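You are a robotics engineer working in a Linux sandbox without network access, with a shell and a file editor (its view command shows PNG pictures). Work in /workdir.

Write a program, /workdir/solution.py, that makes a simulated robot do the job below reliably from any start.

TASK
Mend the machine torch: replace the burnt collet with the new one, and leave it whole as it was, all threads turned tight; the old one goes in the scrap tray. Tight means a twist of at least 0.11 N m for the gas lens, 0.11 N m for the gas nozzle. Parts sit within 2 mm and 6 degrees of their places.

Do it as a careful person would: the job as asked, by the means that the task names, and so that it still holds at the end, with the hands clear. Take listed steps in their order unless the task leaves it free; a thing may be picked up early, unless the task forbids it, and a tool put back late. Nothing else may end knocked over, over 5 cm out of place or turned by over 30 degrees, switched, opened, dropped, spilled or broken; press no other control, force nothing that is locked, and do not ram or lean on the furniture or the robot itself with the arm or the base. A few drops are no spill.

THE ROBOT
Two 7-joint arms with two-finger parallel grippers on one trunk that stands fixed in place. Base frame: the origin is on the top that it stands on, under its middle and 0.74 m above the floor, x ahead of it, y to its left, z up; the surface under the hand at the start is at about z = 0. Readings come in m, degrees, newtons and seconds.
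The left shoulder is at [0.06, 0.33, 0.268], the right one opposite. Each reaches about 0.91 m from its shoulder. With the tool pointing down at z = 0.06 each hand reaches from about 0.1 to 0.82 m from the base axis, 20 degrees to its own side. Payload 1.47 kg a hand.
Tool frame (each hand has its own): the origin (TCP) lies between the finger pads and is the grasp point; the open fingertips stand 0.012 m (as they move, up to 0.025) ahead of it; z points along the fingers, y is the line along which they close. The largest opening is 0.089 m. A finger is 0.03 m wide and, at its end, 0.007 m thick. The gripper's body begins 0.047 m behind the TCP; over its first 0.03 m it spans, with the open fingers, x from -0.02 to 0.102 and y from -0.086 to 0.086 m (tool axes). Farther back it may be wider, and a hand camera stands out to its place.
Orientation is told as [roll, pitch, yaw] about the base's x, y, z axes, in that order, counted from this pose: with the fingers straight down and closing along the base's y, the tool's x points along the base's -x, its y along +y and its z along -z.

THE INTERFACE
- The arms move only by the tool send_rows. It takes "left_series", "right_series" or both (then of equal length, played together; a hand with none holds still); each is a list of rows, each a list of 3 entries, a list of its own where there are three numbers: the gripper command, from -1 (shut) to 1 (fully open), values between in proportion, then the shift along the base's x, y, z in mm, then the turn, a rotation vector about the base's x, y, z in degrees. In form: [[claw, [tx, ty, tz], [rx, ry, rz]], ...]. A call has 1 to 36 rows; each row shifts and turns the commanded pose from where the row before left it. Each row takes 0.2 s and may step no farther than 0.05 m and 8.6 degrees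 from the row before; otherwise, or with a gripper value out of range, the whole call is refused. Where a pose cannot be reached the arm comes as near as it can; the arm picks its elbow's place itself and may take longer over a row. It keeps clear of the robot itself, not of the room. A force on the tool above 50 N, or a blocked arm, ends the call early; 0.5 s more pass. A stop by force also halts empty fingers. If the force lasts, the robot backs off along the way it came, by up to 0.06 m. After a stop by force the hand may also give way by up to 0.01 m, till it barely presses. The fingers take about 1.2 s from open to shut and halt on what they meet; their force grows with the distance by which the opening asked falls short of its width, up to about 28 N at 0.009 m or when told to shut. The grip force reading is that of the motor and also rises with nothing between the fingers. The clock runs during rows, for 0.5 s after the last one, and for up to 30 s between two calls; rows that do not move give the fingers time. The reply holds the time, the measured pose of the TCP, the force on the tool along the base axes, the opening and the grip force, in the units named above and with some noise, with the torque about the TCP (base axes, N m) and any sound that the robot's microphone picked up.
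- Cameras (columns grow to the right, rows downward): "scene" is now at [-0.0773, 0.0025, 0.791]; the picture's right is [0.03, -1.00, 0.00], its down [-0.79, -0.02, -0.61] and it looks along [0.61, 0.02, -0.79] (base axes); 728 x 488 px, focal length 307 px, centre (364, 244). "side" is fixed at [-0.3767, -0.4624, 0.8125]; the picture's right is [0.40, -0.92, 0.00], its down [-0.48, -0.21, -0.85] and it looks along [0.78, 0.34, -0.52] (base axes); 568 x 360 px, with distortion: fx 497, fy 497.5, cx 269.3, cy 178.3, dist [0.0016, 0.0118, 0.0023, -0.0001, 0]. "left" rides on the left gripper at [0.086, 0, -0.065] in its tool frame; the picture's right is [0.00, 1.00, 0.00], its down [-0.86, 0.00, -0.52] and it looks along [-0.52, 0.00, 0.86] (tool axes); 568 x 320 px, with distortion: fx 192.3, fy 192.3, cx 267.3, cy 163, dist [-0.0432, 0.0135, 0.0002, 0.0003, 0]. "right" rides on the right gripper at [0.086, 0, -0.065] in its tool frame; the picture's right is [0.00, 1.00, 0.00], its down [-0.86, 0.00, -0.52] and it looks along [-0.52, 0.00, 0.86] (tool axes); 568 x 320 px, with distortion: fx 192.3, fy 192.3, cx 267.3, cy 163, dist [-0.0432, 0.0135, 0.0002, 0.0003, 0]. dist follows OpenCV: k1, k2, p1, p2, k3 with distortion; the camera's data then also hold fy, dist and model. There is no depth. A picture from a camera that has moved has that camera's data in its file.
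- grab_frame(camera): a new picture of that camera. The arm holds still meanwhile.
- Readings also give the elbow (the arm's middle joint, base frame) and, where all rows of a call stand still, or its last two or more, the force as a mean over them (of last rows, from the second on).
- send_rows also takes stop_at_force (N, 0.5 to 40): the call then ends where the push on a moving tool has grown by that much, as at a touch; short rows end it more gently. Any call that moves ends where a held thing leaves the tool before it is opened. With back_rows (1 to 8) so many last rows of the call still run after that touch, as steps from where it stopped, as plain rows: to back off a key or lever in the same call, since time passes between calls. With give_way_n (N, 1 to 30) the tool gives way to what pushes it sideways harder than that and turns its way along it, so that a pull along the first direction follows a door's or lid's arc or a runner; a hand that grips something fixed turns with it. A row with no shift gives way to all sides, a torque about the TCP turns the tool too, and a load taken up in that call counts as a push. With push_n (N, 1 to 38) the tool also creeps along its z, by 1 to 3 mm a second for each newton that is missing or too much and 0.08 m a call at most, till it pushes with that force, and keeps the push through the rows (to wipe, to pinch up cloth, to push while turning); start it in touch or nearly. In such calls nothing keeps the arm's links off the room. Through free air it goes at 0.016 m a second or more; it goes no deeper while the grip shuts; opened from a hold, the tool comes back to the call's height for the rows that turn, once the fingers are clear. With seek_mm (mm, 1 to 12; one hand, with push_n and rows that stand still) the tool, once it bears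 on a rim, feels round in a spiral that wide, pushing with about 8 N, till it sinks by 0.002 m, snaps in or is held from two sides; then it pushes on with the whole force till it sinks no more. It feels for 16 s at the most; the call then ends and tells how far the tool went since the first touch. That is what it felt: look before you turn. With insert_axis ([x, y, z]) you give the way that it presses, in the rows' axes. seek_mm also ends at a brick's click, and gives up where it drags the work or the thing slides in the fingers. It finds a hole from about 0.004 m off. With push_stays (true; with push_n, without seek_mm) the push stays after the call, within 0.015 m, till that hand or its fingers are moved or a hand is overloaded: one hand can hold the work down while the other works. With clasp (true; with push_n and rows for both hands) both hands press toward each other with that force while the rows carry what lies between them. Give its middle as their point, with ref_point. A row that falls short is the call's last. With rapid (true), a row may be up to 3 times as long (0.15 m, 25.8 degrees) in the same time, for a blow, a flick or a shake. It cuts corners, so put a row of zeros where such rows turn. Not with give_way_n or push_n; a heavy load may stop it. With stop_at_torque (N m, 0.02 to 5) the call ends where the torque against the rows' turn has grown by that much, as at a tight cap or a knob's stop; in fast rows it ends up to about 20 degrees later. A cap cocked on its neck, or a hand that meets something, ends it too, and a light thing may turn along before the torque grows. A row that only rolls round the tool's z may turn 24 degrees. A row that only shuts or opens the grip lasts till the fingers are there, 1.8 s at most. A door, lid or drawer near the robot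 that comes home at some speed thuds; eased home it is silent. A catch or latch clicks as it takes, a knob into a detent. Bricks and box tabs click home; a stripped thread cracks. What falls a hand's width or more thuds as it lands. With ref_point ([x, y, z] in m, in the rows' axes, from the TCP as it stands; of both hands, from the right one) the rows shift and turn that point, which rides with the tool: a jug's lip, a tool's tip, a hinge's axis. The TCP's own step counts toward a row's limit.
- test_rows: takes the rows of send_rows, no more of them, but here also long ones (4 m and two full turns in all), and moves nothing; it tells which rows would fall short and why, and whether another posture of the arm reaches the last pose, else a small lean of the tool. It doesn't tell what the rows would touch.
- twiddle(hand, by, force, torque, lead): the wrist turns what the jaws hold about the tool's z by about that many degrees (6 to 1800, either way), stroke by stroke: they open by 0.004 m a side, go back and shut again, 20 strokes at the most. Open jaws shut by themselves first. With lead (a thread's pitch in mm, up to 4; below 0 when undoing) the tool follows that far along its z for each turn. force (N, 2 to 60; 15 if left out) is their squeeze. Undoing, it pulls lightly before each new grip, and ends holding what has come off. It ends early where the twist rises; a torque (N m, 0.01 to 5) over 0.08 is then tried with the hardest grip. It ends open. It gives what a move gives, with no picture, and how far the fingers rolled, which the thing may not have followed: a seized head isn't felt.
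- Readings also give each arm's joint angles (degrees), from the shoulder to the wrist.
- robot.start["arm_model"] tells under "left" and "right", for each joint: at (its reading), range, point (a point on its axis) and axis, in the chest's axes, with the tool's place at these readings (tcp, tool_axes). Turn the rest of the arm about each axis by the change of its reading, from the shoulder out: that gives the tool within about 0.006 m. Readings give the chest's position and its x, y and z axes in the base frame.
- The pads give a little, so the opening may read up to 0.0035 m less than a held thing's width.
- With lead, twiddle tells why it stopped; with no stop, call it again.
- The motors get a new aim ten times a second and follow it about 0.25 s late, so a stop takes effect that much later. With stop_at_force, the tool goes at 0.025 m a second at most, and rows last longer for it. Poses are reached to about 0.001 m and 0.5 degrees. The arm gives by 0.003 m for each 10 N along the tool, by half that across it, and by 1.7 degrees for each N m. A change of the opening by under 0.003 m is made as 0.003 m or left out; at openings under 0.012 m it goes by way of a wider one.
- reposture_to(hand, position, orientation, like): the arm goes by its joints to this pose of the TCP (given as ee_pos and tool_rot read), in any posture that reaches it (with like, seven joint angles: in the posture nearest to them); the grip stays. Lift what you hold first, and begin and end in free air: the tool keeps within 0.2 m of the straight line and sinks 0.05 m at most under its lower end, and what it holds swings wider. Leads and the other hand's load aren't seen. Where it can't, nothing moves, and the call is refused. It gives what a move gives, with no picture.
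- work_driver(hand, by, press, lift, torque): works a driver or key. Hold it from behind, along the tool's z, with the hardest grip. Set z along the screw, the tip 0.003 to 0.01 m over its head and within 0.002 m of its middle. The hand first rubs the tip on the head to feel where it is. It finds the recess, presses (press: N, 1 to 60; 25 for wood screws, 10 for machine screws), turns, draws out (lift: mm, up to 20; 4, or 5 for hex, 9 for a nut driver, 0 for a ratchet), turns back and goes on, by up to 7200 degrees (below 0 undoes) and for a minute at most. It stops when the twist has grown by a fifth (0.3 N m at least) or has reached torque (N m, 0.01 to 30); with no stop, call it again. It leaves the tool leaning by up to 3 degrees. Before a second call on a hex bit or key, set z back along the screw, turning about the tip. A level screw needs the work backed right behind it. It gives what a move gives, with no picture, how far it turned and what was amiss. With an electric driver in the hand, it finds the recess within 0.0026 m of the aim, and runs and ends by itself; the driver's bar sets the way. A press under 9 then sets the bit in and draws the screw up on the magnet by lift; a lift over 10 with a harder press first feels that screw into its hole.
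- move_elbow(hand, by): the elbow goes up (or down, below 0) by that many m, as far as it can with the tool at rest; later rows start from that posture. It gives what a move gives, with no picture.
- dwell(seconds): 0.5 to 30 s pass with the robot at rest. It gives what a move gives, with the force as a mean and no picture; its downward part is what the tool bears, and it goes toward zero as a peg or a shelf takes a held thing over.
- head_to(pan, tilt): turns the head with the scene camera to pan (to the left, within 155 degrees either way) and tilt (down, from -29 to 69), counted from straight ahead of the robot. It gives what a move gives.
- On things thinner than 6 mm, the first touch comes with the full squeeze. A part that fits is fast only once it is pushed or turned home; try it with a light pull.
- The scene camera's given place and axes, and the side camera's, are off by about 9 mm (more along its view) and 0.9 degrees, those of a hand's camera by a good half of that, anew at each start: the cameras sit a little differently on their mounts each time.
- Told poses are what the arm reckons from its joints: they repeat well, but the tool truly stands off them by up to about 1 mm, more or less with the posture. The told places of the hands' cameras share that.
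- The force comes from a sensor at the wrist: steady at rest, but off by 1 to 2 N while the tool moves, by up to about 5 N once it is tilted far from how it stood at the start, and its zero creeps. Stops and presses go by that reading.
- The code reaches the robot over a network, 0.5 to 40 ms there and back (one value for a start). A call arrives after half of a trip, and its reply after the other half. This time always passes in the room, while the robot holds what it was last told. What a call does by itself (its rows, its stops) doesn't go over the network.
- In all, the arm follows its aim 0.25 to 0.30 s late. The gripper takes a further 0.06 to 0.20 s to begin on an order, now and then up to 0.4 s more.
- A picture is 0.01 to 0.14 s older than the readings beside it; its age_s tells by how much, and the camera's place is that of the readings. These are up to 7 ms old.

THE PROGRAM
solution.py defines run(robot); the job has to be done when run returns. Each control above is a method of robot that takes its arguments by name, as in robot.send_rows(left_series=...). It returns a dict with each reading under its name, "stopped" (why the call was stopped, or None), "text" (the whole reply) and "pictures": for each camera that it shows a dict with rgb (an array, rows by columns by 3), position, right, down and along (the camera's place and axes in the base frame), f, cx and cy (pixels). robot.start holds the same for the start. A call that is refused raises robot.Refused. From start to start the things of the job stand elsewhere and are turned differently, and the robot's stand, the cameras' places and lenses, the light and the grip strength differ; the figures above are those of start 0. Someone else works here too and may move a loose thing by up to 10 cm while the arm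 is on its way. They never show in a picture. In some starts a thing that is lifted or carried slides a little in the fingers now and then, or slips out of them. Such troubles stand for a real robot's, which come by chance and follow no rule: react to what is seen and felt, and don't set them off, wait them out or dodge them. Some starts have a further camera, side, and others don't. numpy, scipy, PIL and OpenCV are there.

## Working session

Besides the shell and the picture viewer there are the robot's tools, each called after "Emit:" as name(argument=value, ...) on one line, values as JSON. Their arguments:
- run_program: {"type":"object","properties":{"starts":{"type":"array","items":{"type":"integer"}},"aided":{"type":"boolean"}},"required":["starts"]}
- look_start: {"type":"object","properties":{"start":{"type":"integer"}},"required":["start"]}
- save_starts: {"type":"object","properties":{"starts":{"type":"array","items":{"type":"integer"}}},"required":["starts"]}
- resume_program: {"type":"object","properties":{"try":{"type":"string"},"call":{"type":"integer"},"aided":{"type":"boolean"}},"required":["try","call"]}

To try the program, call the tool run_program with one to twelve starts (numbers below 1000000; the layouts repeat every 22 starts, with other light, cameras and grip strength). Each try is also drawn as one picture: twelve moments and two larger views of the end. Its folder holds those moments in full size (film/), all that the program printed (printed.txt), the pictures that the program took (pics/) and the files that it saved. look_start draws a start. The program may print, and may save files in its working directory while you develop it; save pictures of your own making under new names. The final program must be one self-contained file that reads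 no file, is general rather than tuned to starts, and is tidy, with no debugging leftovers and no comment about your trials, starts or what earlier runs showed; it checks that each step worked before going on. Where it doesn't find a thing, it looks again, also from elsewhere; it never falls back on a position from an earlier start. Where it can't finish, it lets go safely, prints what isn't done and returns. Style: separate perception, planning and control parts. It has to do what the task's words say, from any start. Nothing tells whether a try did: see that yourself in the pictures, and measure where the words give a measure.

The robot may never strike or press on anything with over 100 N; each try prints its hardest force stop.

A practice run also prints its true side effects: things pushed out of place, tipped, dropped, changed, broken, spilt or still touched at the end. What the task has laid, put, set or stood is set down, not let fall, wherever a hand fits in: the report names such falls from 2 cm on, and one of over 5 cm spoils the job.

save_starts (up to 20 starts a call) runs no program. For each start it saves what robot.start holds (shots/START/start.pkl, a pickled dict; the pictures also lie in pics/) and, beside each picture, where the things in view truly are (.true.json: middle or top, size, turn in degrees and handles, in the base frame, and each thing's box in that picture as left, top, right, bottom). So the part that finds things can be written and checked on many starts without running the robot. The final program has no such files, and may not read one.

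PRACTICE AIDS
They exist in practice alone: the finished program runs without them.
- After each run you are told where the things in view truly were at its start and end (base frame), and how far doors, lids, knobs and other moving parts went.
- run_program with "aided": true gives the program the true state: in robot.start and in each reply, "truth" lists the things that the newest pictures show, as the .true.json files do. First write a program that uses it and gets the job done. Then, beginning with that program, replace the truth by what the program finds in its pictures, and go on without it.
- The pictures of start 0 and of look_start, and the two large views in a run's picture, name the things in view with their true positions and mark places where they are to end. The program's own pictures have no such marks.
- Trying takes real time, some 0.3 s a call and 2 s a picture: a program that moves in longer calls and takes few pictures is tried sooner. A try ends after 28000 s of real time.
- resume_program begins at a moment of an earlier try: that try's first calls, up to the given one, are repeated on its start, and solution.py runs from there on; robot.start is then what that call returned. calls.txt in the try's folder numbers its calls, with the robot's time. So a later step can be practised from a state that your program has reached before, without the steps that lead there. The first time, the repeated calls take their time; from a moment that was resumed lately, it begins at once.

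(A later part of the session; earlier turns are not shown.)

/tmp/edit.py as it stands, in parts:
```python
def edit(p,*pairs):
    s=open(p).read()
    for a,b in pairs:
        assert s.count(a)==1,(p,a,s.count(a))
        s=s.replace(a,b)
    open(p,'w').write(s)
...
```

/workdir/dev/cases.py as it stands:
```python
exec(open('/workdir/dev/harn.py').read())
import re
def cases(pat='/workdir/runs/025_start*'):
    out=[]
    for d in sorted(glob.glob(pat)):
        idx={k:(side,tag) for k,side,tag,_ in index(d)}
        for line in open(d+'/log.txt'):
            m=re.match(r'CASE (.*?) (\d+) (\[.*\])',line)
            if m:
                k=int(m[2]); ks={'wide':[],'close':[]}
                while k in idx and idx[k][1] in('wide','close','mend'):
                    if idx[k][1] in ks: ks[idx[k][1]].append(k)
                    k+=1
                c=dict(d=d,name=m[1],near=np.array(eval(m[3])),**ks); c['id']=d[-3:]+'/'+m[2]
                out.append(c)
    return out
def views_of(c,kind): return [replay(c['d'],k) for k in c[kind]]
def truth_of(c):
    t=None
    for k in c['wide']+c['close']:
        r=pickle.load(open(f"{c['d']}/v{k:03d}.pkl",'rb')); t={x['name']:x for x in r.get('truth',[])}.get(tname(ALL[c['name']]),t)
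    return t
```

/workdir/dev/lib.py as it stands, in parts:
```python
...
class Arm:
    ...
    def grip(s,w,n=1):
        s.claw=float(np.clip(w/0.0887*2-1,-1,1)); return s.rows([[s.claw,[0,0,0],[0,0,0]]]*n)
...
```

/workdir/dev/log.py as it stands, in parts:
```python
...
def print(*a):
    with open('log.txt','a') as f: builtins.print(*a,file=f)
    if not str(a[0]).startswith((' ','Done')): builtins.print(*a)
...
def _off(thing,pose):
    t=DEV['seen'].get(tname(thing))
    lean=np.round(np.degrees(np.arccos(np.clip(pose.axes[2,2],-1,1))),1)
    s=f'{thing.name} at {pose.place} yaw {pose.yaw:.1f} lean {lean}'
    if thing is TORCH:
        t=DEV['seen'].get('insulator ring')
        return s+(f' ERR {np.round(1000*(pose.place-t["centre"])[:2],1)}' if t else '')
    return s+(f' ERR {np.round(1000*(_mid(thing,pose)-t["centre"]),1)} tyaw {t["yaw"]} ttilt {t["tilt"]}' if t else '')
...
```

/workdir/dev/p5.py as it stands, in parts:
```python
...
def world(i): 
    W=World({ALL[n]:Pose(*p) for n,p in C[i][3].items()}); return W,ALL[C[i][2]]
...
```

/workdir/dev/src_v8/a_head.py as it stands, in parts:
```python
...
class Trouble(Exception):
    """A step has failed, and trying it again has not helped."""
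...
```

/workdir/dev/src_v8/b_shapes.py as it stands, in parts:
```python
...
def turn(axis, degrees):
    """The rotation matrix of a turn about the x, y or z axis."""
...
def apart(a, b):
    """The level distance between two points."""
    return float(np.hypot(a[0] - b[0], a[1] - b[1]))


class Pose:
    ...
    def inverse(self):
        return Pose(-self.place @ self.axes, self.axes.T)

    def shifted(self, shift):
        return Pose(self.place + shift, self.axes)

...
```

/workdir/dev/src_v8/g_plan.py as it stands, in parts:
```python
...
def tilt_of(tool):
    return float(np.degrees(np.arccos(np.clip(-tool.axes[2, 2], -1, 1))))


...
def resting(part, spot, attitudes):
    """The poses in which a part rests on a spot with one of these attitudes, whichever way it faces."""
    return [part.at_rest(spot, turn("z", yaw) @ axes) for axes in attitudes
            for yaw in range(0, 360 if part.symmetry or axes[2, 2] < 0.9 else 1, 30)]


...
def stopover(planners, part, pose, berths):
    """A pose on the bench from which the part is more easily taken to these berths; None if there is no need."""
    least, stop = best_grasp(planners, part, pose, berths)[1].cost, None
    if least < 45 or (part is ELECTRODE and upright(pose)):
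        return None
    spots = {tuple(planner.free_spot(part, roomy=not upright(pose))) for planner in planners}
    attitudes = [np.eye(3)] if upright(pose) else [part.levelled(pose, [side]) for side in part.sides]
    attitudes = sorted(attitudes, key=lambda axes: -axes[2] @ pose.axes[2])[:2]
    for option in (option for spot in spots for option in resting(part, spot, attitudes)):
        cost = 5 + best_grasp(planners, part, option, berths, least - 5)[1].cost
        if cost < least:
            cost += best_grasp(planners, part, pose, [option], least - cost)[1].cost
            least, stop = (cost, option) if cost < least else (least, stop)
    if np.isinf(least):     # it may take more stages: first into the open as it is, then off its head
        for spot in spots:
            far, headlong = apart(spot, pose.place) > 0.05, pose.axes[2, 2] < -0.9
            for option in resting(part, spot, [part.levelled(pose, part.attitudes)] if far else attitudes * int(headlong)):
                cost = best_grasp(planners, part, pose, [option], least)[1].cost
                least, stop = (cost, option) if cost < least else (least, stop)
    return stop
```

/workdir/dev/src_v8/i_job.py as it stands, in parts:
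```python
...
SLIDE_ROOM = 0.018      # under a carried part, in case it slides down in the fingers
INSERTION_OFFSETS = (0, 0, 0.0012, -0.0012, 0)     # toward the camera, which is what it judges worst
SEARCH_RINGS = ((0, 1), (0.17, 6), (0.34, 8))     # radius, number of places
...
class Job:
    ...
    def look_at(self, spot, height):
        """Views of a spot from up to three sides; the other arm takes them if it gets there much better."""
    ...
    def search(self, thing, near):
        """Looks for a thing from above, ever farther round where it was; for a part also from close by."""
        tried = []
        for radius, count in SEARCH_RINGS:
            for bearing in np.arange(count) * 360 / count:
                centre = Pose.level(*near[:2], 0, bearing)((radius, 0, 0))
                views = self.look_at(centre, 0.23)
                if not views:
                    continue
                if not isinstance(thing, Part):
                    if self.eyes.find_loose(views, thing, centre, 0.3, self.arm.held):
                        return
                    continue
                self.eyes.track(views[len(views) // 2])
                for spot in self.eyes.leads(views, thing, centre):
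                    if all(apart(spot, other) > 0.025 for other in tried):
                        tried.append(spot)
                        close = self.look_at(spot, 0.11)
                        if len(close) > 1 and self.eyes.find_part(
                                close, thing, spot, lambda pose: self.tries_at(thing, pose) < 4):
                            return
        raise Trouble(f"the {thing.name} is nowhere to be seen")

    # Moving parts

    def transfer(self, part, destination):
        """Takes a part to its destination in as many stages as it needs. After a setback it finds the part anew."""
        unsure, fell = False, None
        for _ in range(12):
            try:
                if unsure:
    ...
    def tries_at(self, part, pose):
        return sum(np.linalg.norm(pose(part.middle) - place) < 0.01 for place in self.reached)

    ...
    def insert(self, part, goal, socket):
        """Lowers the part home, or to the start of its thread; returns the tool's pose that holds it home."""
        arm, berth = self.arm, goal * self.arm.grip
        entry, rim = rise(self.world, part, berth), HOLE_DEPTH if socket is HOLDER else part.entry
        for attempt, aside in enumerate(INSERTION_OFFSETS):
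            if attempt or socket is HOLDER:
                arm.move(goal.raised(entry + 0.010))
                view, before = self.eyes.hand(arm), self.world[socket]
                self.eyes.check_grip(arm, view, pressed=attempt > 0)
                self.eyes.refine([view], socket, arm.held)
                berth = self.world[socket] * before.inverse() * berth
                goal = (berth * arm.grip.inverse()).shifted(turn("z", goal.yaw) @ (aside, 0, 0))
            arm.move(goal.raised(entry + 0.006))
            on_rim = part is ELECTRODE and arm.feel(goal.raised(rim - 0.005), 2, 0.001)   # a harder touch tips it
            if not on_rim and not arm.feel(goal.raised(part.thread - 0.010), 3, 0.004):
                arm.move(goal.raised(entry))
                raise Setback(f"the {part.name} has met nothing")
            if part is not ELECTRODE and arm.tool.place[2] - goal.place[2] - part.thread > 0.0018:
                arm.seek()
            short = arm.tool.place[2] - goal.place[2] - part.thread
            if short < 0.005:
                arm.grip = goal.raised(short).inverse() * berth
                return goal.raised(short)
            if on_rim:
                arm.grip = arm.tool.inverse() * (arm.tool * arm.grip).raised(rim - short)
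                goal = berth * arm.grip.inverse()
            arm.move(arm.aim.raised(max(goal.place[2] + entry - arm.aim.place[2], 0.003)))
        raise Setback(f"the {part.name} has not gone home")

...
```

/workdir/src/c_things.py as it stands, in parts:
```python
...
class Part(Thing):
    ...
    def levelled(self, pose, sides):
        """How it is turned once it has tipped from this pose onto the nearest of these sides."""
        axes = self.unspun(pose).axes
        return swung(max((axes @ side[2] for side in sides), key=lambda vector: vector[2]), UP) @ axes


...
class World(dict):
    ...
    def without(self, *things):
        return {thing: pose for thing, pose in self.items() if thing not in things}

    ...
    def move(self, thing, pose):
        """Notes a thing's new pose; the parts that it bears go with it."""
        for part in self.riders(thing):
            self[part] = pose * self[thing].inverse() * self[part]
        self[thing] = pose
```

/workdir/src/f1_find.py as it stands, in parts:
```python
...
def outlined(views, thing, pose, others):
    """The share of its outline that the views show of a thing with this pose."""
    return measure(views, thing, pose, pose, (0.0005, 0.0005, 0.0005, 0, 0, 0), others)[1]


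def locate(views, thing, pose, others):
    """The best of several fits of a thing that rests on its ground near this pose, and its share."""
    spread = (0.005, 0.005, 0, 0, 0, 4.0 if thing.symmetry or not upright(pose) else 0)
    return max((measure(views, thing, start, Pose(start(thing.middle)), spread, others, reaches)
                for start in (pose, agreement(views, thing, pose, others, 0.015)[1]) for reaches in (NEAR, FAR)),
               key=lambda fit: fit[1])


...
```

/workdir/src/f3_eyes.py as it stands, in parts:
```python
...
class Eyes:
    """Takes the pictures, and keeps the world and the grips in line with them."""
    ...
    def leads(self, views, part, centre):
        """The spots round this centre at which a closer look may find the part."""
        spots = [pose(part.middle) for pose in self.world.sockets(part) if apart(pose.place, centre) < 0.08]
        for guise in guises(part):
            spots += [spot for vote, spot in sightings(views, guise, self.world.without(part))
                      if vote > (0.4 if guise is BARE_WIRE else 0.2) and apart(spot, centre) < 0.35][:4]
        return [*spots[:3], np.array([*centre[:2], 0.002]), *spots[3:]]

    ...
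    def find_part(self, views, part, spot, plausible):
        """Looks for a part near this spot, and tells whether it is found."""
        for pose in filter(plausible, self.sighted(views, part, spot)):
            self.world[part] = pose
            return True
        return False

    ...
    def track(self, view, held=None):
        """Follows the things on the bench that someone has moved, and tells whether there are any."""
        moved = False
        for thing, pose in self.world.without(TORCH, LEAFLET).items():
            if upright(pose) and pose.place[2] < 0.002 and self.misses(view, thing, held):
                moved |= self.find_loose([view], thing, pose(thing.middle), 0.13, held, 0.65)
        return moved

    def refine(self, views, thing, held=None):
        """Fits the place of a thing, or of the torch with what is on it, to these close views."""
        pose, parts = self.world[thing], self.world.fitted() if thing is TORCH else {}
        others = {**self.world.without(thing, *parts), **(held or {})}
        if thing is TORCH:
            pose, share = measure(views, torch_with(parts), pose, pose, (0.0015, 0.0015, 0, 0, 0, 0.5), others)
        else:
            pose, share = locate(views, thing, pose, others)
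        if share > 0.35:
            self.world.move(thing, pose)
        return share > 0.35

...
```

```bash
cd /workdir && cat src/h_arm.py src/d_view.py src/e_fit.py
```

```text
# ----------------------------------------------------------------------------
# Control
# ----------------------------------------------------------------------------

STILL = (np.zeros(3), np.zeros(3))
MOST_ROWS = 36


def moves_through(tools):
    """The (shift, turn) pairs that lead from each of these poses to the next."""
    return [(b.place - a.place, Rotation.from_matrix(b.axes @ a.axes.T).as_rotvec(degrees=True))
            for a, b in zip(tools, tools[1:])]


class Arm:
    """Moves one arm and its gripper. `aim` is the commanded pose and `tool` the measured one."""

    def __init__(self, robot, side, planner):
        self.robot, self.side, self.planner = robot, side, planner
        self.readings = robot.start
        self.aim, self.asked_opening = self.tool, self.opening
        self.load, self.grip = None, None
        model = robot.start["arm_model"][side]
        self.wrist_sense = -np.sign(np.dot(model["axis"][6], model["tool_axes"][2]))

    def reading(self, name):
        return np.array(self.readings[f"{self.side}_{name}"], float)

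    @property
    def tool(self):
        axes = Rotation.from_euler("xyz", self.reading("tool_rot"), degrees=True).as_matrix()
        return Pose(self.reading("ee_pos"), axes @ np.diag([-1.0, 1.0, -1.0]))

    @property
    def opening(self):
        return float(self.reading("width"))

    @property
    def swing(self):
        """The camera's swing from pointing away from the shoulder, as the wrist is wound."""
        wound = self.wrist_sense * self.reading("joint angles")[6]
        return wound + wrap(self.planner.swing(self.tool) - wound)

    @property
    def held(self):
        """The part in the hand, if there is one, with its pose."""
        return {self.load: self.tool * self.grip} if self.load else {}

    def holds(self, part, grip):
        return -0.0033 - part.taper < self.opening - part.span(grip.axes[1]) < 0.002

    def rows(self, moves):
        """These (shift, turn) pairs as the robot takes them."""
        claw = float(np.clip(2 * self.asked_opening / FULL_OPENING - 1, -1, 1))
        rows = [[claw, np.round(1000 * shift, 1).tolist(), spin.tolist()] for shift, spin in moves]
        return {f"{self.side}_series": rows}

    def send(self, moves, **options):
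        """Plays (shift, turn) rows as far as the arm follows them, and tells whether something stopped them."""
        # The robot takes shifts in tenths of a millimetre, so each row makes up for the one before.
        totals = np.round(np.cumsum([np.zeros(3)] + [shift for shift, _ in moves], axis=0), 4)
        moves = list(zip(np.diff(totals, axis=0), (spin for _, spin in moves)))
        for first in range(0, len(moves), MOST_ROWS):
            batch, before = moves[first:first + MOST_ROWS], self.aim
            self.readings = self.robot.send_rows(**self.rows(batch), **options)
            for shift, spin in batch:
                self.aim = Pose(self.aim.place + shift,
                                Rotation.from_rotvec(spin, degrees=True).as_matrix() @ self.aim.axes)
            stopped = self.readings["stopped"]
            short = "out of reach" in self.readings["text"] or np.linalg.norm(self.aim.place - self.tool.place) > 0.005
            if stopped and "on the row's line" in stopped:
                way = self.aim.place - before.place
                self.aim = before.shifted(way * ((self.tool.place - before.place) @ way) / (way @ way + 1e-12))
            elif stopped or short or "push_n" in options:
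                self.aim = self.tool
            if self.load and not self.holds(self.load, self.grip):
                part, self.load = self.load, None
                raise Slip(part, self.tool.place)
            if stopped or short:
                break
        return bool(stopped)

    def follow(self, legs, pace, **options):
        """Goes straight from pose to pose; each leg is (pose, spin about the vertical)."""
        return self.send(moves_through(waypoints(self.aim, legs, pace)), **options)

    def can_follow(self, legs):
        """Asks the robot whether these legs are in reach and clear of its own body."""
        tools = waypoints(self.aim, legs, 0.03)
        picked = np.linspace(0, len(tools) - 1, min(len(tools), MOST_ROWS + 1)).round().astype(int)
        return "fall short" not in self.robot.test_rows(**self.rows(moves_through([tools[k] for k in picked])))["text"]

    def go(self, legs, pace):
        """Follows the legs through free air. A push may have left the robot's aim off; that is made up for."""
        goal = legs[-1][0]
        for _ in range(2):
            if self.follow(legs, pace):
                raise Setback("the hand has met something")
            miss = np.linalg.norm(self.tool.place - goal.place)
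            if miss < 0.0015:
                return
            self.aim, legs = self.tool, [(goal, 0.0)]
        if miss > 0.004:
            raise Setback("the arm has fallen short")

    def move(self, goal):
        self.go([(goal, wrap(goal.yaw - self.aim.yaw))], 0.03)

    def travel(self, goal):
        """Goes round and over the things on the bench to this pose."""
        sag = self.planner.highest_elbow(self.tool) - self.reading("elbow")[2]
        if sag > 0.1:
            self.readings = self.robot.move_elbow(hand=self.side, by=float(sag))
            self.aim = self.tool
        balls = hand_balls(self.opening)
        if self.load:
            balls = np.vstack([balls, held_balls(self.load, self.grip)])
        ways = self.planner.ways(self.aim, goal, self.swing, balls, self.planner.world.without(self.load))
        legs = next(filter(self.can_follow, ways), None)
        if legs is None:
            raise Setback("the arm has no way to its goal")
        self.go(legs, 0.03 if self.load else 0.04)

    def feel(self, goal, force, pace=0.005):
        """Goes slowly toward the goal, and tells whether it touched something on the way."""
        return self.follow([(goal, wrap(goal.yaw - self.aim.yaw))], pace, stop_at_force=force)

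    def seek(self, force=6):
        """Feels round in a spiral till the held part sinks, then pushes it home."""
        self.send([STILL] * 2, push_n=force, seek_mm=4, insert_axis=[0, 0, -1])

    def roll(self, degrees, rate, lead=0.0, **options):
        """Turns about the vertical, rising by `lead` for each turn to the left."""
        count = int(np.ceil(abs(degrees) / rate))
        row = (lead * degrees / 360 / max(count, 1) * UP, degrees / max(count, 1) * UP)
        return self.send([row] * count + [STILL], **options)

    def resists_pull(self):
        """Lifts the held part a little, and comes down again if it holds the hand back."""
        self.send([STILL] * 2)
        before = self.reading("force")[2]
        self.send([(0.003 * UP, np.zeros(3)), STILL, STILL])
        resists = self.reading("force")[2] < before - 4
        if resists:
            self.send([(-0.003 * UP, np.zeros(3)), STILL])
        return resists

    def open(self, opening):
        self.load, self.asked_opening = None, opening
        self.send([STILL])

    def shut_on(self, part, grip):
        self.asked_opening = 0.0
        self.send([STILL])
        if not self.holds(part, grip):
            raise Setback(f"the fingers have missed the {part.name}")
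        self.load, self.grip = part, grip


# ----------------------------------------------------------------------------
# Perception
# ----------------------------------------------------------------------------

# For each colour: its hue, the tolerance of the hue, and the least and most saturation.
HUES = {"pink": (346, 14, 0.17, 0.55), "red": (2, 10, 0.4, 2), "copper": (22, 10, 0.3, 2),
        "brass": (42, 11, 0.3, 2), "blue": (216, 22, 0.3, 0.7), "navy": (218, 22, 0.58, 2)}


def balanced(rgb):
    """The picture scaled so that the grey bench, which fills most of it, is (1, 1, 1)."""
    image = np.asarray(rgb, np.float32)
    pixels = image[::3, ::3].reshape(-1, 3) + 1.0
    pixels = pixels[pixels.mean(1) > 0.5 * np.median(pixels.mean(1))]
    tint = pixels / pixels.mean(1, keepdims=True)
    grey = np.abs(tint - 1).max(1) < 0.2
    if np.count_nonzero(grey) > 100:
        pixels = pixels[grey & (tint[:, 2] >= np.median(tint[grey, 2]))]
    return image / np.median(pixels, axis=0)


def violet(image):
    """How much more violet each pixel is than its surroundings. It is nought on blue and on red."""
    red, green, blue = cv2.split(cv2.GaussianBlur(image, (0, 0), 0.9))
    excess = np.maximum(blue - green - 2 * np.maximum(green - red, 0), 0)
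    return cv2.morphologyEx(excess, cv2.MORPH_TOPHAT, np.ones((15, 15), np.uint8))


def colour_score(image, colour):
    """For each pixel of a balanced picture, a number that is over 0 where it has this colour."""
    smooth = cv2.GaussianBlur(image, (0, 0), 0.6)
    hue, saturation, value = cv2.split(cv2.cvtColor(smooth, cv2.COLOR_RGB2HSV))
    chroma = saturation * value
    if colour == "cream":
        red, green, blue = cv2.split(cv2.GaussianBlur(image, (0, 0), 0.9) + 0.02)
        tint = (np.minimum(red, green) - blue) / green + 0.07 * np.clip(value - 1.1, 0, 0.6)  # highlights pale
        return np.minimum.reduce([(tint - 0.045) / 0.03, (0.25 - saturation) / 0.1, (value - 0.5) / 0.2])
    if colour == "paper":  # cream, with whatever is printed on it
        score = colour_score(image, "cream")
        sheets = cv2.morphologyEx((score > 0).astype(np.uint8), cv2.MORPH_OPEN, np.ones((2, 2), np.uint8))
        borders, _ = cv2.findContours(sheets, cv2.RETR_EXTERNAL, cv2.CHAIN_APPROX_SIMPLE)
        return np.maximum(score, cv2.erode(cv2.drawContours(sheets, borders, -1, 1, cv2.FILLED), None) - 0.5)
    if colour == "violet":
        return (violet(image) - 0.07) / 0.07
    if colour == "grey":
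        return (0.2 - saturation) / 0.15
    if colour == "dark":
        return np.minimum((0.55 - value) / 0.2, (0.26 - chroma) / 0.08)
    if colour == "dim":  # narrow, and darker than what is round it
        red, _, blue = cv2.split(smooth)
        around = cv2.morphologyEx(red, cv2.MORPH_CLOSE, np.ones((13, 13), np.uint8))
        return np.minimum((0.8 - red / (around + 0.01)) / 0.2, (0.2 - red + blue) / 0.08)
    if colour == "wiry":  # narrow, and darker than what is round it or glinting
        around = cv2.medianBlur(np.clip(100 * smooth, 0, 255).astype(np.uint8), 11) / np.float32(100)
        return ((cv2.GaussianBlur(np.abs(smooth - around), (0, 0), 0.8) / (around + 0.2)).max(2) - 0.06) / 0.08
    middle, tolerance, least, most = HUES[colour]
    score = np.minimum.reduce([(tolerance - np.abs(wrap(hue - middle))) / 5, (chroma - 0.09) / 0.06,
                               (saturation - least) / 0.15, (most - saturation) / 0.15])
    if colour == "brass":   # it is dark green where it mirrors the blue plate
        green = np.minimum.reduce([(55 - np.abs(hue - 100)) / 10, (chroma - 0.035) / 0.02,
                                   (saturation - 0.14) / 0.06, (0.7 - value) / 0.2])
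        return np.maximum(score, green)
    return score


class View:
    """A picture with its camera. `mount` is the camera's shift and turn from where it is told."""

    def __init__(self, picture, mount=None, own=()):
        self.image = balanced(picture["rgb"])
        axes = np.column_stack([picture["right"], picture["down"], picture["along"]])
        self.told = Pose(picture["position"], Rotation.from_matrix(axes).as_matrix())
        self.focal = np.array([picture["f"], picture.get("fy", picture["f"])])
        self.centre = np.array([picture["cx"], picture["cy"]])
        self.distortion = np.array(picture.get("dist", np.zeros(5)), float)
        self.own = list(own)
        self.masks = {}
        self.remount(np.zeros(6) if mount is None else mount)

    def remount(self, mount):
        self.camera = self.told * Pose(mount[:3], Rotation.from_rotvec(mount[3:]).as_matrix())

    def depth(self, points):
        return (np.asarray(points) - self.camera.place) @ self.camera.axes[:, 2]

    def project(self, points):
        local = (np.atleast_2d(points) - self.camera.place) @ self.camera.axes
        flat = np.clip(local[:, :2] / np.maximum(local[:, 2:], 1e-3), -3, 3)
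        x, y = flat.T
        k1, k2, p1, p2, k3 = self.distortion
        r2 = x * x + y * y
        swell = 1 + r2 * (k1 + r2 * (k2 + r2 * k3))
        bent = np.column_stack([x * swell + 2 * p1 * x * y + p2 * (r2 + 2 * x * x),
                                y * swell + 2 * p2 * x * y + p1 * (r2 + 2 * y * y)])
        return bent * self.focal + self.centre

    def rays(self, pixels):
        bent = (np.reshape(pixels, (-1, 1, 2)) - self.centre) / self.focal
        flat = cv2.undistortPoints(bent, np.eye(3), self.distortion).reshape(-1, 2)
        return np.column_stack([flat, np.ones(len(flat))]) @ self.camera.axes.T

    def lift(self, pixels, height):
        """Where the rays of these pixels meet the level plane at this height."""
        rays = self.rays(pixels)
        reach = (height - self.camera.place[2]) / np.minimum(rays[:, 2:], -1e-3)
        return self.camera.place + rays * reach

    def covers(self, pixels, margin=0):
        rows, columns = self.image.shape[:2]
        return np.all((pixels >= margin) & (pixels <= np.array([columns, rows]) - 1 - margin), axis=-1)

    def mask(self, colour):
        """How much each pixel, from 0 to 1, is of this colour."""
        if colour not in self.masks:
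            self.masks[colour] = np.clip(colour_score(self.image, colour) + 0.5, 0, 1).astype(np.float32)
        return self.masks[colour]

    def blobs(self, colour):
        """The middle and the area of each patch of this colour."""
        _, _, sizes, middles = cv2.connectedComponentsWithStats((self.mask(colour) > 0.5).astype(np.uint8))
        return [(middle, area) for middle, area in zip(middles[1:], sizes[1:, cv2.CC_STAT_AREA]) if area > 3]

    def stencil(self, pieces, window):
        """The part of each pixel that these pieces cover, within (left, top, right, bottom)."""
        left, top, right, bottom = window
        if not pieces:
            return np.zeros((bottom - top, right - left), np.float32)
        fine = 3 if (right - left) * (bottom - top) < 10000 else 1
        sheet = np.zeros(((bottom - top) * fine, (right - left) * fine), np.uint8)
        for piece in pieces:
            piece = piece[self.depth(piece) > 0.01]
            if len(piece) > 2:
                pixels = (self.project(piece) - (left, top) + 0.5) * fine - 0.5
                corners = np.round(np.clip(pixels, -2e4, 2e4) * 16).astype(np.int32)
                cv2.fillConvexPoly(sheet, cv2.convexHull(corners), 255, shift=4)
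        return cv2.resize(sheet, (right - left, bottom - top), interpolation=cv2.INTER_AREA) / np.float32(255)

    def window(self, pieces, margin, whole=False):
        """The rectangle round these pieces, `whole` or cut to the picture; None if they are out of it."""
        points = np.vstack(pieces)
        if self.depth(points).min() < 0.01:
            return None
        pixels, size = self.project(points), np.array(self.image.shape[1::-1])
        low, high = np.floor(pixels.min(0) - margin).astype(int), np.ceil(pixels.max(0) + margin).astype(int)
        if np.any(np.minimum(high, size) - np.maximum(low, 0) < 3):
            return None
        border = size // 4 if whole else 0
        return (*np.maximum(low, -border), *np.minimum(high, size + border))

    def showing(self, thing, pose, window):
        """The thing's pieces, placed, if any of it may fall in this window."""
        pieces = placed(thing.shape, pose)
        pixels = self.project(np.vstack(pieces))
        return pieces if np.all(pixels.max(0) > window[:2]) and np.all(pixels.min(0) < window[2:]) else []


def sample(image, pixels, blend=cv2.INTER_CUBIC):
    """The image's values at a two-dimensional array of pixel positions."""
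    pixels = pixels.astype(np.float32)
    return cv2.remap(image, pixels[..., 0], pixels[..., 1], blend, borderMode=cv2.BORDER_REPLICATE)


def crop(image, window):
    """This rectangle of the image, with zeros where it reaches beyond it."""
    left, top, right, bottom = window
    shift = np.float32([[1, 0, -left], [0, 1, -top]])
    return cv2.warpAffine(image, shift, (int(right - left), int(bottom - top)), flags=cv2.INTER_NEAREST)


def pieces_of(things):
    return [piece for thing, pose in things.items() for piece in placed(thing.shape, pose)]


def patches_of(thing):
    """Its (colour, pieces) pairs, with the flat marks last."""
    return [*thing.painted.items(), *thing.marks.items()]


def hiding(view, piece, others):
    """Those of the other pieces that may hide some of this one from the camera, which is above them all."""
    away = (piece.mean(0) - view.camera.place) * (1, 1, 0)
    low, high, far = piece.min(0), piece.max(0), (piece @ away).max()

    def enclosed(other):
        return np.all(other.max(0) < high - 0.002) and np.all(other.min(0)[:2] > low[:2] + 0.002)

    return [other for other in others
            if other[:, 2].max() > low[2] + 0.0005 and (other @ away).min() < far and not enclosed(other)]


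def uncovered(view, cuts, covers, window):
    """These (piece, stencil) pairs, less what the covers hide of each."""
    return [(piece, cut * (1 - view.stencil(hiding(view, piece, covers), window))) for piece, cut in cuts]


def unlike(thing, pieces, pose):
    """The thing's pieces other than these, placed."""
    return placed([piece for piece in thing.shape if not any(piece is own for own in pieces)], pose)


def likeness(view, thing, pose, others, slack=0.0):
    """How well the thing's colours fill its silhouette and end there, within `slack` of this pose.

    Returns the likeness from 0 to 1, the weight that it deserves, and where the thing fits best.
    """
    middle = pose(thing.middle)
    depth = view.depth(middle)
    reach = int(np.ceil(slack * view.focal[0] / max(depth, 0.05)))
    frame = view.window(placed(thing.shape, pose), 4, whole=True)
    if frame is None or not view.covers(view.project(middle)[0], -reach - 10):
        return 0.0, 0.0, pose
    wide = np.add(frame, (-reach, -reach, reach, reach))
    inside = crop(np.ones(view.image.shape[:2], np.float32), wide)
    neighbours = [piece for other in others.items() for piece in view.showing(*other, wide)]
    scores, weights = [], []
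    for colour, pieces in patches_of(thing):
        alike = [piece for other, at in others.items() for piece in placed(other.painted.get(colour, ()), at)]
        free = inside * (1 - view.stencil(view.own + alike, wide))
        whole = [(piece, view.stencil([piece], frame)) for piece in placed(pieces, pose)]
        whole = uncovered(view, whole, unlike(thing, pieces, pose), frame)
        drawn = np.max([cut for _, cut in uncovered(view, whole, neighbours, frame)], axis=0)
        around, seen = cv2.dilate(drawn, np.ones((7, 7), np.uint8)), crop(view.mask(colour), wide) * free
        shared, due, found = (cv2.matchTemplate(a, b, cv2.TM_CCORR)
                              for a, b in ((seen, drawn), (free, drawn), (seen, around)))
        scores.append(shared / (due + found - shared + 1.0))
        weights.append(np.sqrt(np.clip(due, 0, 400)) * (1.0 if not weights else 0.5))
        if len(weights) == 1:
            shown = due / (np.max([cut for _, cut in whole], axis=0).sum() + 1e-6)
    total = np.sum(weights, axis=0) + 1e-6
    score = np.sum(np.multiply(scores, weights), axis=0) / total
    offsets = np.hypot(*(np.indices(score.shape) - reach)) / max(reach, 1)
    row, column = np.unravel_index(np.argmax(score * np.minimum(2 * shown, 1) - 0.05 * offsets), score.shape)
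    best = view.lift(view.project(middle) + (column - reach, row - reach), middle[2])[0]
    weight = weights[0][row, column] / 20 * np.clip(2 * shown[row, column] - 0.4, 0, 1)
    return float(score[row, column]), float(weight), pose.shifted(best - middle)


def within(pixels, hull, margin):
    """Which pixels lie in this convex polygon, grown by the margin."""
    edges = np.roll(hull, -1, 0) - hull
    normals = np.column_stack([edges[:, 1], -edges[:, 0]])
    normals /= np.linalg.norm(normals, axis=1, keepdims=True) + 1e-9
    return np.all(pixels @ normals.T - (hull * normals).sum(1) < margin, axis=1)


def hull_of(view, piece):
    pixels = view.project(piece)
    order = cv2.convexHull(pixels.astype(np.float32), returnPoints=False)[:, 0]
    return order, pixels[order]


def outline(view, shape, pose, others):
    """Points on the shape's visible outline, in its own frame, and their normals in the picture."""
    pieces = placed(shape, pose)
    if view.window(pieces, 0) is None:
        return np.zeros((0, 3)), np.zeros((0, 2))
    hulls = [hull_of(view, piece) for piece in pieces]
    points, normals = [], []
    for piece, there, (order, hull) in zip(shape, pieces, hulls):
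        edges = np.roll(hull, -1, 0) - hull
        lengths = np.linalg.norm(edges, axis=1) + 1e-9
        ends = np.cumsum(lengths)
        stations = np.arange(0.5, ends[-1], max(1.0, ends[-1] / 160))
        k = np.searchsorted(ends, stations)
        share = (1 - (ends[k] - stations) / lengths[k])[:, None]
        spots = piece[order[k]] * (1 - share) + piece[np.roll(order, -1)[k]] * share
        facing = np.column_stack([edges[k, 1], -edges[k, 0]]) / lengths[k, None]
        pixels = view.project(pose(spots))
        shown = view.covers(pixels, 4)
        for _, other in hulls:
            if other is not hull:
                shown &= ~within(pixels + 0.7 * facing, other, 0.0)
        for cover in hiding(view, there, others) + view.own:
            if view.window([cover], 2) is not None:
                shown &= ~within(pixels + facing, hull_of(view, cover)[1], 1.0)
        points.append(spots[shown])
        normals.append(facing[shown])
    return np.vstack(points), np.vstack(normals)


def edge_offsets(view, colour, pixels, normals, reach):
    """How far along each normal the colour's edge lies, and whether there is one."""
    steps = np.arange(-reach - 2.0, reach + 2.01, 0.25)
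    lines = pixels[:, None] + steps[:, None] * normals[:, None]
    strength = sample(view.mask(colour), lines)
    if reach > 2:
        profile, least = strength, 0.3
    else:
        colours = sample(view.image, lines)
        contrast = colours[:, np.abs(steps + 2) < 1].mean(1) - colours[:, np.abs(steps - 2) < 1].mean(1)
        contrast /= np.linalg.norm(contrast, axis=1, keepdims=True) + 1e-6
        profile, least = (colours * contrast[:, None]).sum(2), 0.08
    fall = profile[:, :-6] - profile[:, 6:]
    middles = steps[3:-3]
    best = np.argmax(fall * (np.abs(middles) <= reach) * (1 - 0.4 * (middles / reach) ** 2), axis=1)
    best = np.clip(best, 1, len(middles) - 2)
    rows = np.arange(len(best))
    before, peak, after = fall[rows, best - 1], fall[rows, best], fall[rows, best + 1]
    nudge = np.clip(0.5 * (before - after) / np.minimum(before - 2 * peak + after, -1e-6), -1, 1)
    inside = strength[rows, np.maximum(best - 4, 0)]
    return middles[best] + 0.25 * nudge, (peak > least) & (inside > 0.3)


def fit_outline(views, thing, pose_from, spread, others, reaches, mount_from=None):
    """The unknowns that lay a thing's outline on the edges in the views, and the share of it that found one.

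    `pose_from` makes the thing's pose from the unknowns, and `mount_from` the cameras' mount;
    `spread` is how far each unknown may stray from zero.
    """
    spread, patches, neighbours = np.array(spread, float), patches_of(thing), pieces_of(others)
    state = np.zeros(len(spread) + len(patches))  # the unknowns, then how much blur swells each patch

    def settle(state):
        unknowns = spread * state[:len(spread)]
        for view in views if mount_from else ():
            view.remount(mount_from(unknowns))
        return unknowns, pose_from(unknowns)

    def misses(state, matches):
        pose = settle(state)[1]
        return np.concatenate([((view.project(pose(points)) - edges) * normals).sum(1) + 0.5 * state[len(spread) + k]
                               for view, k, points, normals, edges in matches])

    share = 0.0
    for reach in reaches:
        pose, matches, total = settle(state)[1], [], 0
        for k, (colour, shape) in enumerate(patches):
            covers = neighbours + unlike(thing, shape, pose)
            for view in views:
                points, normals = outline(view, shape, pose, covers)
                if len(points):
                    pixels = view.project(pose(points))
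                    offsets, found = edge_offsets(view, colour, pixels, normals, reach)
                    edges = pixels + offsets[:, None] * normals
                    matches.append((view, k, points[found], normals[found], edges[found]))
                    total += len(points)
        if sum(len(match[2]) for match in matches) < 10:
            return settle(state)[0], 0.0

        def cost(state):
            gaps = misses(state, matches) / (0.2 * reach)
            return np.concatenate([np.sign(gaps) * np.sqrt(np.log1p(gaps ** 2)), state])

        state = least_squares(cost, state, method="lm", max_nfev=12 * (len(state) + 1)).x
        share = np.count_nonzero(np.abs(misses(state, matches)) < 0.7) / total
    return settle(state)[0], share
```

```bash
cd /workdir && cat dev/edit.py && cat dev/drop2.py && cat dev/log.py && cat dev/t3.py && cat dev/show.sh dev/ev.sh
```

```text
def edit(p,*pairs):
    s=open(p).read()
    for a,b in pairs:
        assert s.count(a)==1,(p,a,s.count(a))
        s=s.replace(a,b)
    open(p,'w').write(s)
def between(p,a,b,new):
    s=open(p).read(); i=s.index(a); j=s.index(b,i) if b else len(s)
    open(p,'w').write(s[:i]+new+s[j:])

# ---- development only: let parts fall beside the torch, to practise the recovery
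_carry=Job.carry
def carry(self,part,destination):
    if 'rng' not in DEV:
        DEV['rng']=np.random.default_rng(int(abs(self.world[TORCH].place[0]*1e7))%100000)
        DEV['plan']=set(DEV['rng'].choice(DROPS,NDROPS,replace=False).tolist()); print('plan',sorted(DEV['plan']))
    k=10-len(self.steps); arm=self.arm; rng=DEV['rng']
    if k in DEV['plan'] and upright(arm.tool*arm.grip):
        DEV['plan'].discard(k)
        r=rng.uniform(0.035,0.07); spot=self.world[TORCH](turn('z',rng.uniform(0,360))@(r,0,0))
        tool=arm.planner.within_reach(Pose(spot+0.2*UP,tool_axes(arm.planner.bearing(spot)+np.clip(arm.swing,-100,100))))
        arm.travel(tool); arm.load=None
        print('DROP',part.name,(arm.tool*arm.grip).place)
        arm.open(arm.opening+0.012); arm.open(0.0)
        raise Slip(part,arm.tool.place)
    return _carry(self,part,destination)
Job.carry=carry
_dis=Job.dislodge
def dislodge(self,part):
    print('SHOVE',part.name,self.world[part](part.middle)); return _dis(self,part)
Job.dislodge=dislodge
DROPS,NDROPS=list(range(10)),3


# ---- development only: logging
import pickle, time, traceback
np.set_printoptions(precision=4,suppress=True,linewidth=200)
NAMES={ELECTRODE:'pointed tungsten electrode'}
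def tname(t): return NAMES.get(t,t.name)
def true_pose(thing,t):
    c=np.array(t['centre']); z=t['foot_top_z'][0]
    if thing is GUIDE: return Pose.level(c[0],c[1],z,t['yaw'])*Pose((0.013,0,0))
    if t['tilt']>20: return Pose(c,turn('z',t['yaw'])@turn('y',t['tilt']))
    return Pose.level(c[0],c[1],z,t['yaw'])
# ---- hooks
import builtins
def print(*a):
    with open('log.txt','a') as f: builtins.print(*a,file=f)
    if not str(a[0]).startswith((' ','Done')): builtins.print(*a)
DEV=dict(n=0,seen={},truth={},job=None)
def _mid(thing,pose):
    c=np.vstack(thing.shape); return pose((c.min(0)+c.max(0))/2)
def _off(thing,pose):
    t=DEV['seen'].get(tname(thing))
    lean=np.round(np.degrees(np.arccos(np.clip(pose.axes[2,2],-1,1))),1)
    s=f'{thing.name} at {pose.place} yaw {pose.yaw:.1f} lean {lean}'
    if thing is TORCH:
        t=DEV['seen'].get('insulator ring')
        return s+(f' ERR {np.round(1000*(pose.place-t["centre"])[:2],1)}' if t else '')
    return s+(f' ERR {np.round(1000*(_mid(thing,pose)-t["centre"]),1)} tyaw {t["yaw"]} ttilt {t["tilt"]}' if t else '')
_init=Job.__init__
def init(self,robot):
    _init(self,robot); DEV['job']=self
    grab=robot.grab_frame
    class R:
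        def __getattr__(s,k): return getattr(robot,k)
        def grab_frame(s,camera):
            r=grab(camera=camera); DEV['n']+=1; job=DEV['job']
            DEV['seen']={t['name']:t for t in r.get('truth',[]) if 'centre' in t}
            arm=next((a for a in job.arms if a.side==camera),None)
            for n,t in DEV['seen'].items():
                o=DEV['truth'].get(n)
                if o and n not in DEV.get('touched',()) and np.abs(np.subtract(o['centre'],t['centre'])).max()>0.003: print('   MOVED',n,o['centre'],t['centre'],t['yaw'],t['tilt'])
            DEV['truth'].update(DEV['seen']); DEV['touched']={tname(a.load) for a in job.arms if a.load}
            extra=dict(world={t.name:(p.place,p.axes) for t,p in job.world.items()},mounts=dict(job.eyes.mounts))
            if arm: extra.update(tool=(arm.tool.place,arm.tool.axes),opening=arm.opening,load=arm.load and arm.load.name,grip=arm.load and (arm.grip.place,arm.grip.axes))
            q=dict(r); q['pictures']={k:dict(v,rgb=cv2.imencode('.png',np.asarray(v['rgb']))[1]) for k,v in r['pictures'].items()}
            tag=traceback.extract_stack()[-4].name
            pickle.dump(dict(q,**extra,tag=tag),open('v%03d.pkl'%DEV['n'],'wb')); print('   v%03d'%DEV['n'],camera,tag)
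            return r
    self.eyes.robot=R()
Job.__init__=init
def _wrap(name,which):
    f=getattr(Eyes,name)
    def g(self,*a,**k):
        t0=time.process_time(); r=f(self,*a,**k); th=which(a)
        if name=='check_grip': d=_off(a[0].load,a[0].tool*a[0].grip)
        else: d=_off(th,self.world[th]) if th in self.world else th.name
        print('   *',name,r,d,'cpu %.1f'%(time.process_time()-t0)); return r
    setattr(Eyes,name,g)
for _n,_w in dict(find_torch=lambda a:TORCH,calibrate=lambda a:TORCH,find_loose=lambda a:a[1],find_part=lambda a:a[1],refine=lambda a:a[1],measure_lean=lambda a:ELECTRODE,check_grip=lambda a:None).items(): _wrap(_n,_w)
_misses=Eyes.misses
def misses(self,view,thing,held=None):
    r=_misses(self,view,thing,held)
    if r: print('   * MISSES',_off(thing,self.world[thing]))
    return r
Eyes.misses=misses
_send=Arm.send
def send(self,moves,**o):
    try: return _send(self,moves,**o)
    finally:
        if self.load: DEV.setdefault('touched',set()).add(tname(self.load))
        l=self.readings;h=self.side; st=traceback.extract_stack()
        extra=' | '.join(x for x in l['text'].split('\n') if not x.startswith(('clock','left_','right_','chest','head','left joints','right joints')))
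        print('     ',h[0],'/'.join(f.name for f in st[-4:-1]),len(moves),'t',l['clock'],'p',l[h+'_ee_pos'],'e',np.round(1000*(self.tool.place-self.aim.place),1),'r',l[h+'_tool_rot'],'F',l[h+'_force'],'Tz',l[h+'_wrist_torque'][2],'w',l[h+'_width'],'j',[int(a) for a in l[h+'_joint angles']],extra[:400])
Arm.send=send
exec(open('/workdir/dev/cases.py').read())
from multiprocessing import Pool
cv2.setNumThreads(1)
C=pickle.load(open('/workdir/dev/cases.pkl','rb'))
def mid(th,p): c=np.vstack(th.shape); return p((c.min(0)+c.max(0))/2)
def one(c):
    t=c['t']; part=ALL[c['name']]; t0=time.time()
    ws=views_of(c,'wide'); vs=views_of(c,'close'); W=World(ws[0].world.without(part)); others=dict(W)
    s=sightings(ws,bare(part),others); s=[(v,p) for v,p in s if apart(p,c['near'])<0.35]; d=[np.linalg.norm(p-t['centre']) for _,p in s]
    k=next((i for i,x in enumerate(d) if x<0.04),None)
    txt=f"{c['id']} {c['name']} z {t['centre'][2]} far {apart(c['near'],t['centre']):.2f} wide rank {k} vote {None if k is None else round(float(s[k][0]),2)} others {[round(float(v),2) for i,(v,_) in enumerate(s) if d[i]>=0.04][:4]}"
    txt+=' sock '+str([round(agreement(vs,part,p,others,0.001)[0],2) for p in W.sockets(part) if apart(p.place,t['centre'])<0.15])
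    txt+=' widesock '+str([round(agreement(ws,part,p,others,0.001)[0],2) for p in W.sockets(part) if apart(p.place,c['near'])<0.15])
    e=Eyes(None,W); ok=e.find_part(vs,part,np.array(t['centre']),None)
    if ok: fit=W[part]; txt+=f" err {np.round(1000*(mid(part,fit)-t['centre']),1)} tilt {angle(fit.axes[:,2],UP):.0f}/{t['tilt']} low {1000*part.bottom(fit):.1f}"
    else: txt+=' NOT FOUND'
    return txt+' %.1fs'%(time.time()-t0),ok and (c['id'],c['d'],part.name,{k.name:(p.place,p.axes) for k,p in W.items()})
sel=[c for c in C if (len(sys.argv)<2 or c['name'] in sys.argv[1:])]
sel.sort(key=lambda c:c['name'])
out=[]
with Pool(2) as p:
    for txt,w in p.imap(one,sel):
        print(txt,flush=True)
        if w: out.append(w)
if len(sys.argv)<2: pickle.dump(out,open('/workdir/dev/fallen_worlds.pkl','wb'))
#!/bin/bash
# show.sh run from-pattern n
grep -A${3:-60} -m1 -E "$2" /workdir/runs/$1/log.txt | sed -E 's/ j \[[^]]*\]//; s/\(right hand\): the force on the tool changed by as much as was asked.*/TOUCH/; s/\(left hand\): the force on the tool changed by as much as was asked.*/TOUCH/; s#/follow/send2?##; s#/send2##' | cut -c1-${4:-190}
#!/bin/bash
# ev.sh run from-pattern n : events only
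grep -A2000 -m1 -E "$2" /workdir/runs/$1/log.txt | grep -E "DROP|Trying|Stopped|While|\*|MOVED|heard|Done|stopped|out of reach|shut_on|/open" | sed -E 's/ j \[[^]]*\]//; s/\((right|left) hand\): the force on the tool changed by as much as was asked.*/TOUCH/; s#/follow/send2?##; s#/send2##; s/ e \[[^]]*\]//; s/ Tz [-0-9.]*//; s/ cpu.*//' | head -${3:-60} | cut -c1-${4:-175}
```

```bash
cd /workdir && python3 - <<'E'
import sys; sys.path.insert(0,'dev')
from edit import *
edit('src/i_job.py',
("INSERTION_OFFSETS = (0, 0, 0.0012, -0.0012, 0)     # toward the camera, which is what it judges worst",
 "INSERTION_OFFSETS = (0, 0, 0.0012, -0.0012, 0.0024, -0.0024)     # toward the camera, which is what it judges worst"),
("""                goal = (berth * arm.grip.inverse()).shifted(turn("z", goal.yaw) @ (aside, 0, 0))
""","""                doubt = 1 + tilt_of(goal) / 60      # a tilted camera judges it worse still
                goal = (berth * arm.grip.inverse()).shifted(turn("z", goal.yaw) @ (doubt * aside, 0, 0))
"""),
("""                self.eyes.track(views[len(views) // 2])
                for spot in self.eyes.leads(views, thing, centre):
                    if all(apart(spot, other) > 0.025 for other in tried):
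                        tried.append(spot)
                        close = self.look_at(spot, 0.11)
                        if len(close) > 1 and self.eyes.find_part(
                                close, thing, spot, lambda pose: self.tries_at(thing, pose) < 4):
                            return
        raise Trouble(f"the {thing.name} is nowhere to be seen")
""","""                self.eyes.track(views[len(views) // 2])
                self.eyes.follow_knocks(views, thing)
                for spot in self.eyes.leads(views, thing, centre):
                    if all(apart(spot, other) > 0.025 for other in tried):
                        tried.append(spot)
                        if self.inspect(spot, thing):
                            return
        raise Trouble(f"the {thing.name} is nowhere to be seen")

    def inspect(self, spot, part):
        \"\"\"Looks for the part at this spot from close by, and tells whether it is found.\"\"\"
        views = self.look_at(spot, 0.11)
        if len(views) < 2:
            return False
        self.eyes.follow_knocks(views, part)
        return self.eyes.find_part(views, part, spot, lambda pose: self.tries_at(part, pose) < 4)
"""))
edit('src/f3_eyes.py',
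("""    def refine(self, views, thing, held=None):""",
"""    def follow_knocks(self, views, lost):
        \"\"\"Follows the things that the lost part may have pushed a little aside as it fell.\"\"\"
        for thing in (thing for thing in (TRAY, HOLDER, SLOTTED_BLOCK, LEAFLET) if thing in self.world):
            others = self.world.without(thing, lost)
            pose, share = locate(views, thing, self.world[thing], others)
            if share > max(0.35, outlined(views, thing, self.world[thing], others) + 0.1):
                self.world.move(thing, pose)

    def refine(self, views, thing, held=None):"""))
edit('src/g_plan.py',
("""            far, headlong = apart(spot, pose.place) > 0.05, pose.axes[2, 2] < -0.9
            for option in resting(part, spot, [part.levelled(pose, part.attitudes)] if far else attitudes * int(headlong)):
""","""            far, headlong = apart(spot, pose.place) > 0.05, pose.axes[2, 2] < -0.9
            turned = [part.levelled(pose, part.attitudes)] if far else attitudes if headlong else []
            for option in resting(part, spot, turned):
"""))
E
sed -i 's/bare(part)/guises(part)[0]/; s/np.array(t\[.centre.\]),None)/np.array(t["centre"]),lambda p:True)/' dev/t3.py
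cat >> dev/log.py <<'E'
_fk=Eyes.follow_knocks
def follow_knocks(self,views,lost):
    t0=time.process_time(); before=dict(self.world); _fk(self,views,lost)
    for th in (TRAY,HOLDER,SLOTTED_BLOCK,LEAFLET):
        if th in before and self.world[th] is not before[th]: print('   * KNOCK',_off(th,before[th]),'->',_off(th,self.world[th]))
    print('   follow_knocks cpu %.1f'%(time.process_time()-t0))
Eyes.follow_knocks=follow_knocks
E
awk 'length>120{print FILENAME": "FNR}' src/*.py; dev/build.sh dev/log.py dev/drop2.py; (OMP_NUM_THREADS=1 python3 dev/p3.py 2>&1 | tail -5)
```

```text
35 r missing [] 0 0 0 0 1 0 0 0 0 0
36 r missing ['slotted block'] 0 0 0 0 1 0 0 0 0 0
37 l missing ['spares holder', 'scrap tray', 'slotted block'] 0 0 0 1 0 0 0
38 r missing [] 1/10 0 0 0 1 6*/10 1 0 0 1/10
39 l missing [] 0 0 0 0 0 1 0 0 0 0
```

```bash
cd /workdir && cp solution.py /tmp/sol_drop2.py && (OMP_NUM_THREADS=1 nice python3 dev/t3.py > /tmp/t3_new2.txt 2>&1 &)
```

```text
(no output)
```

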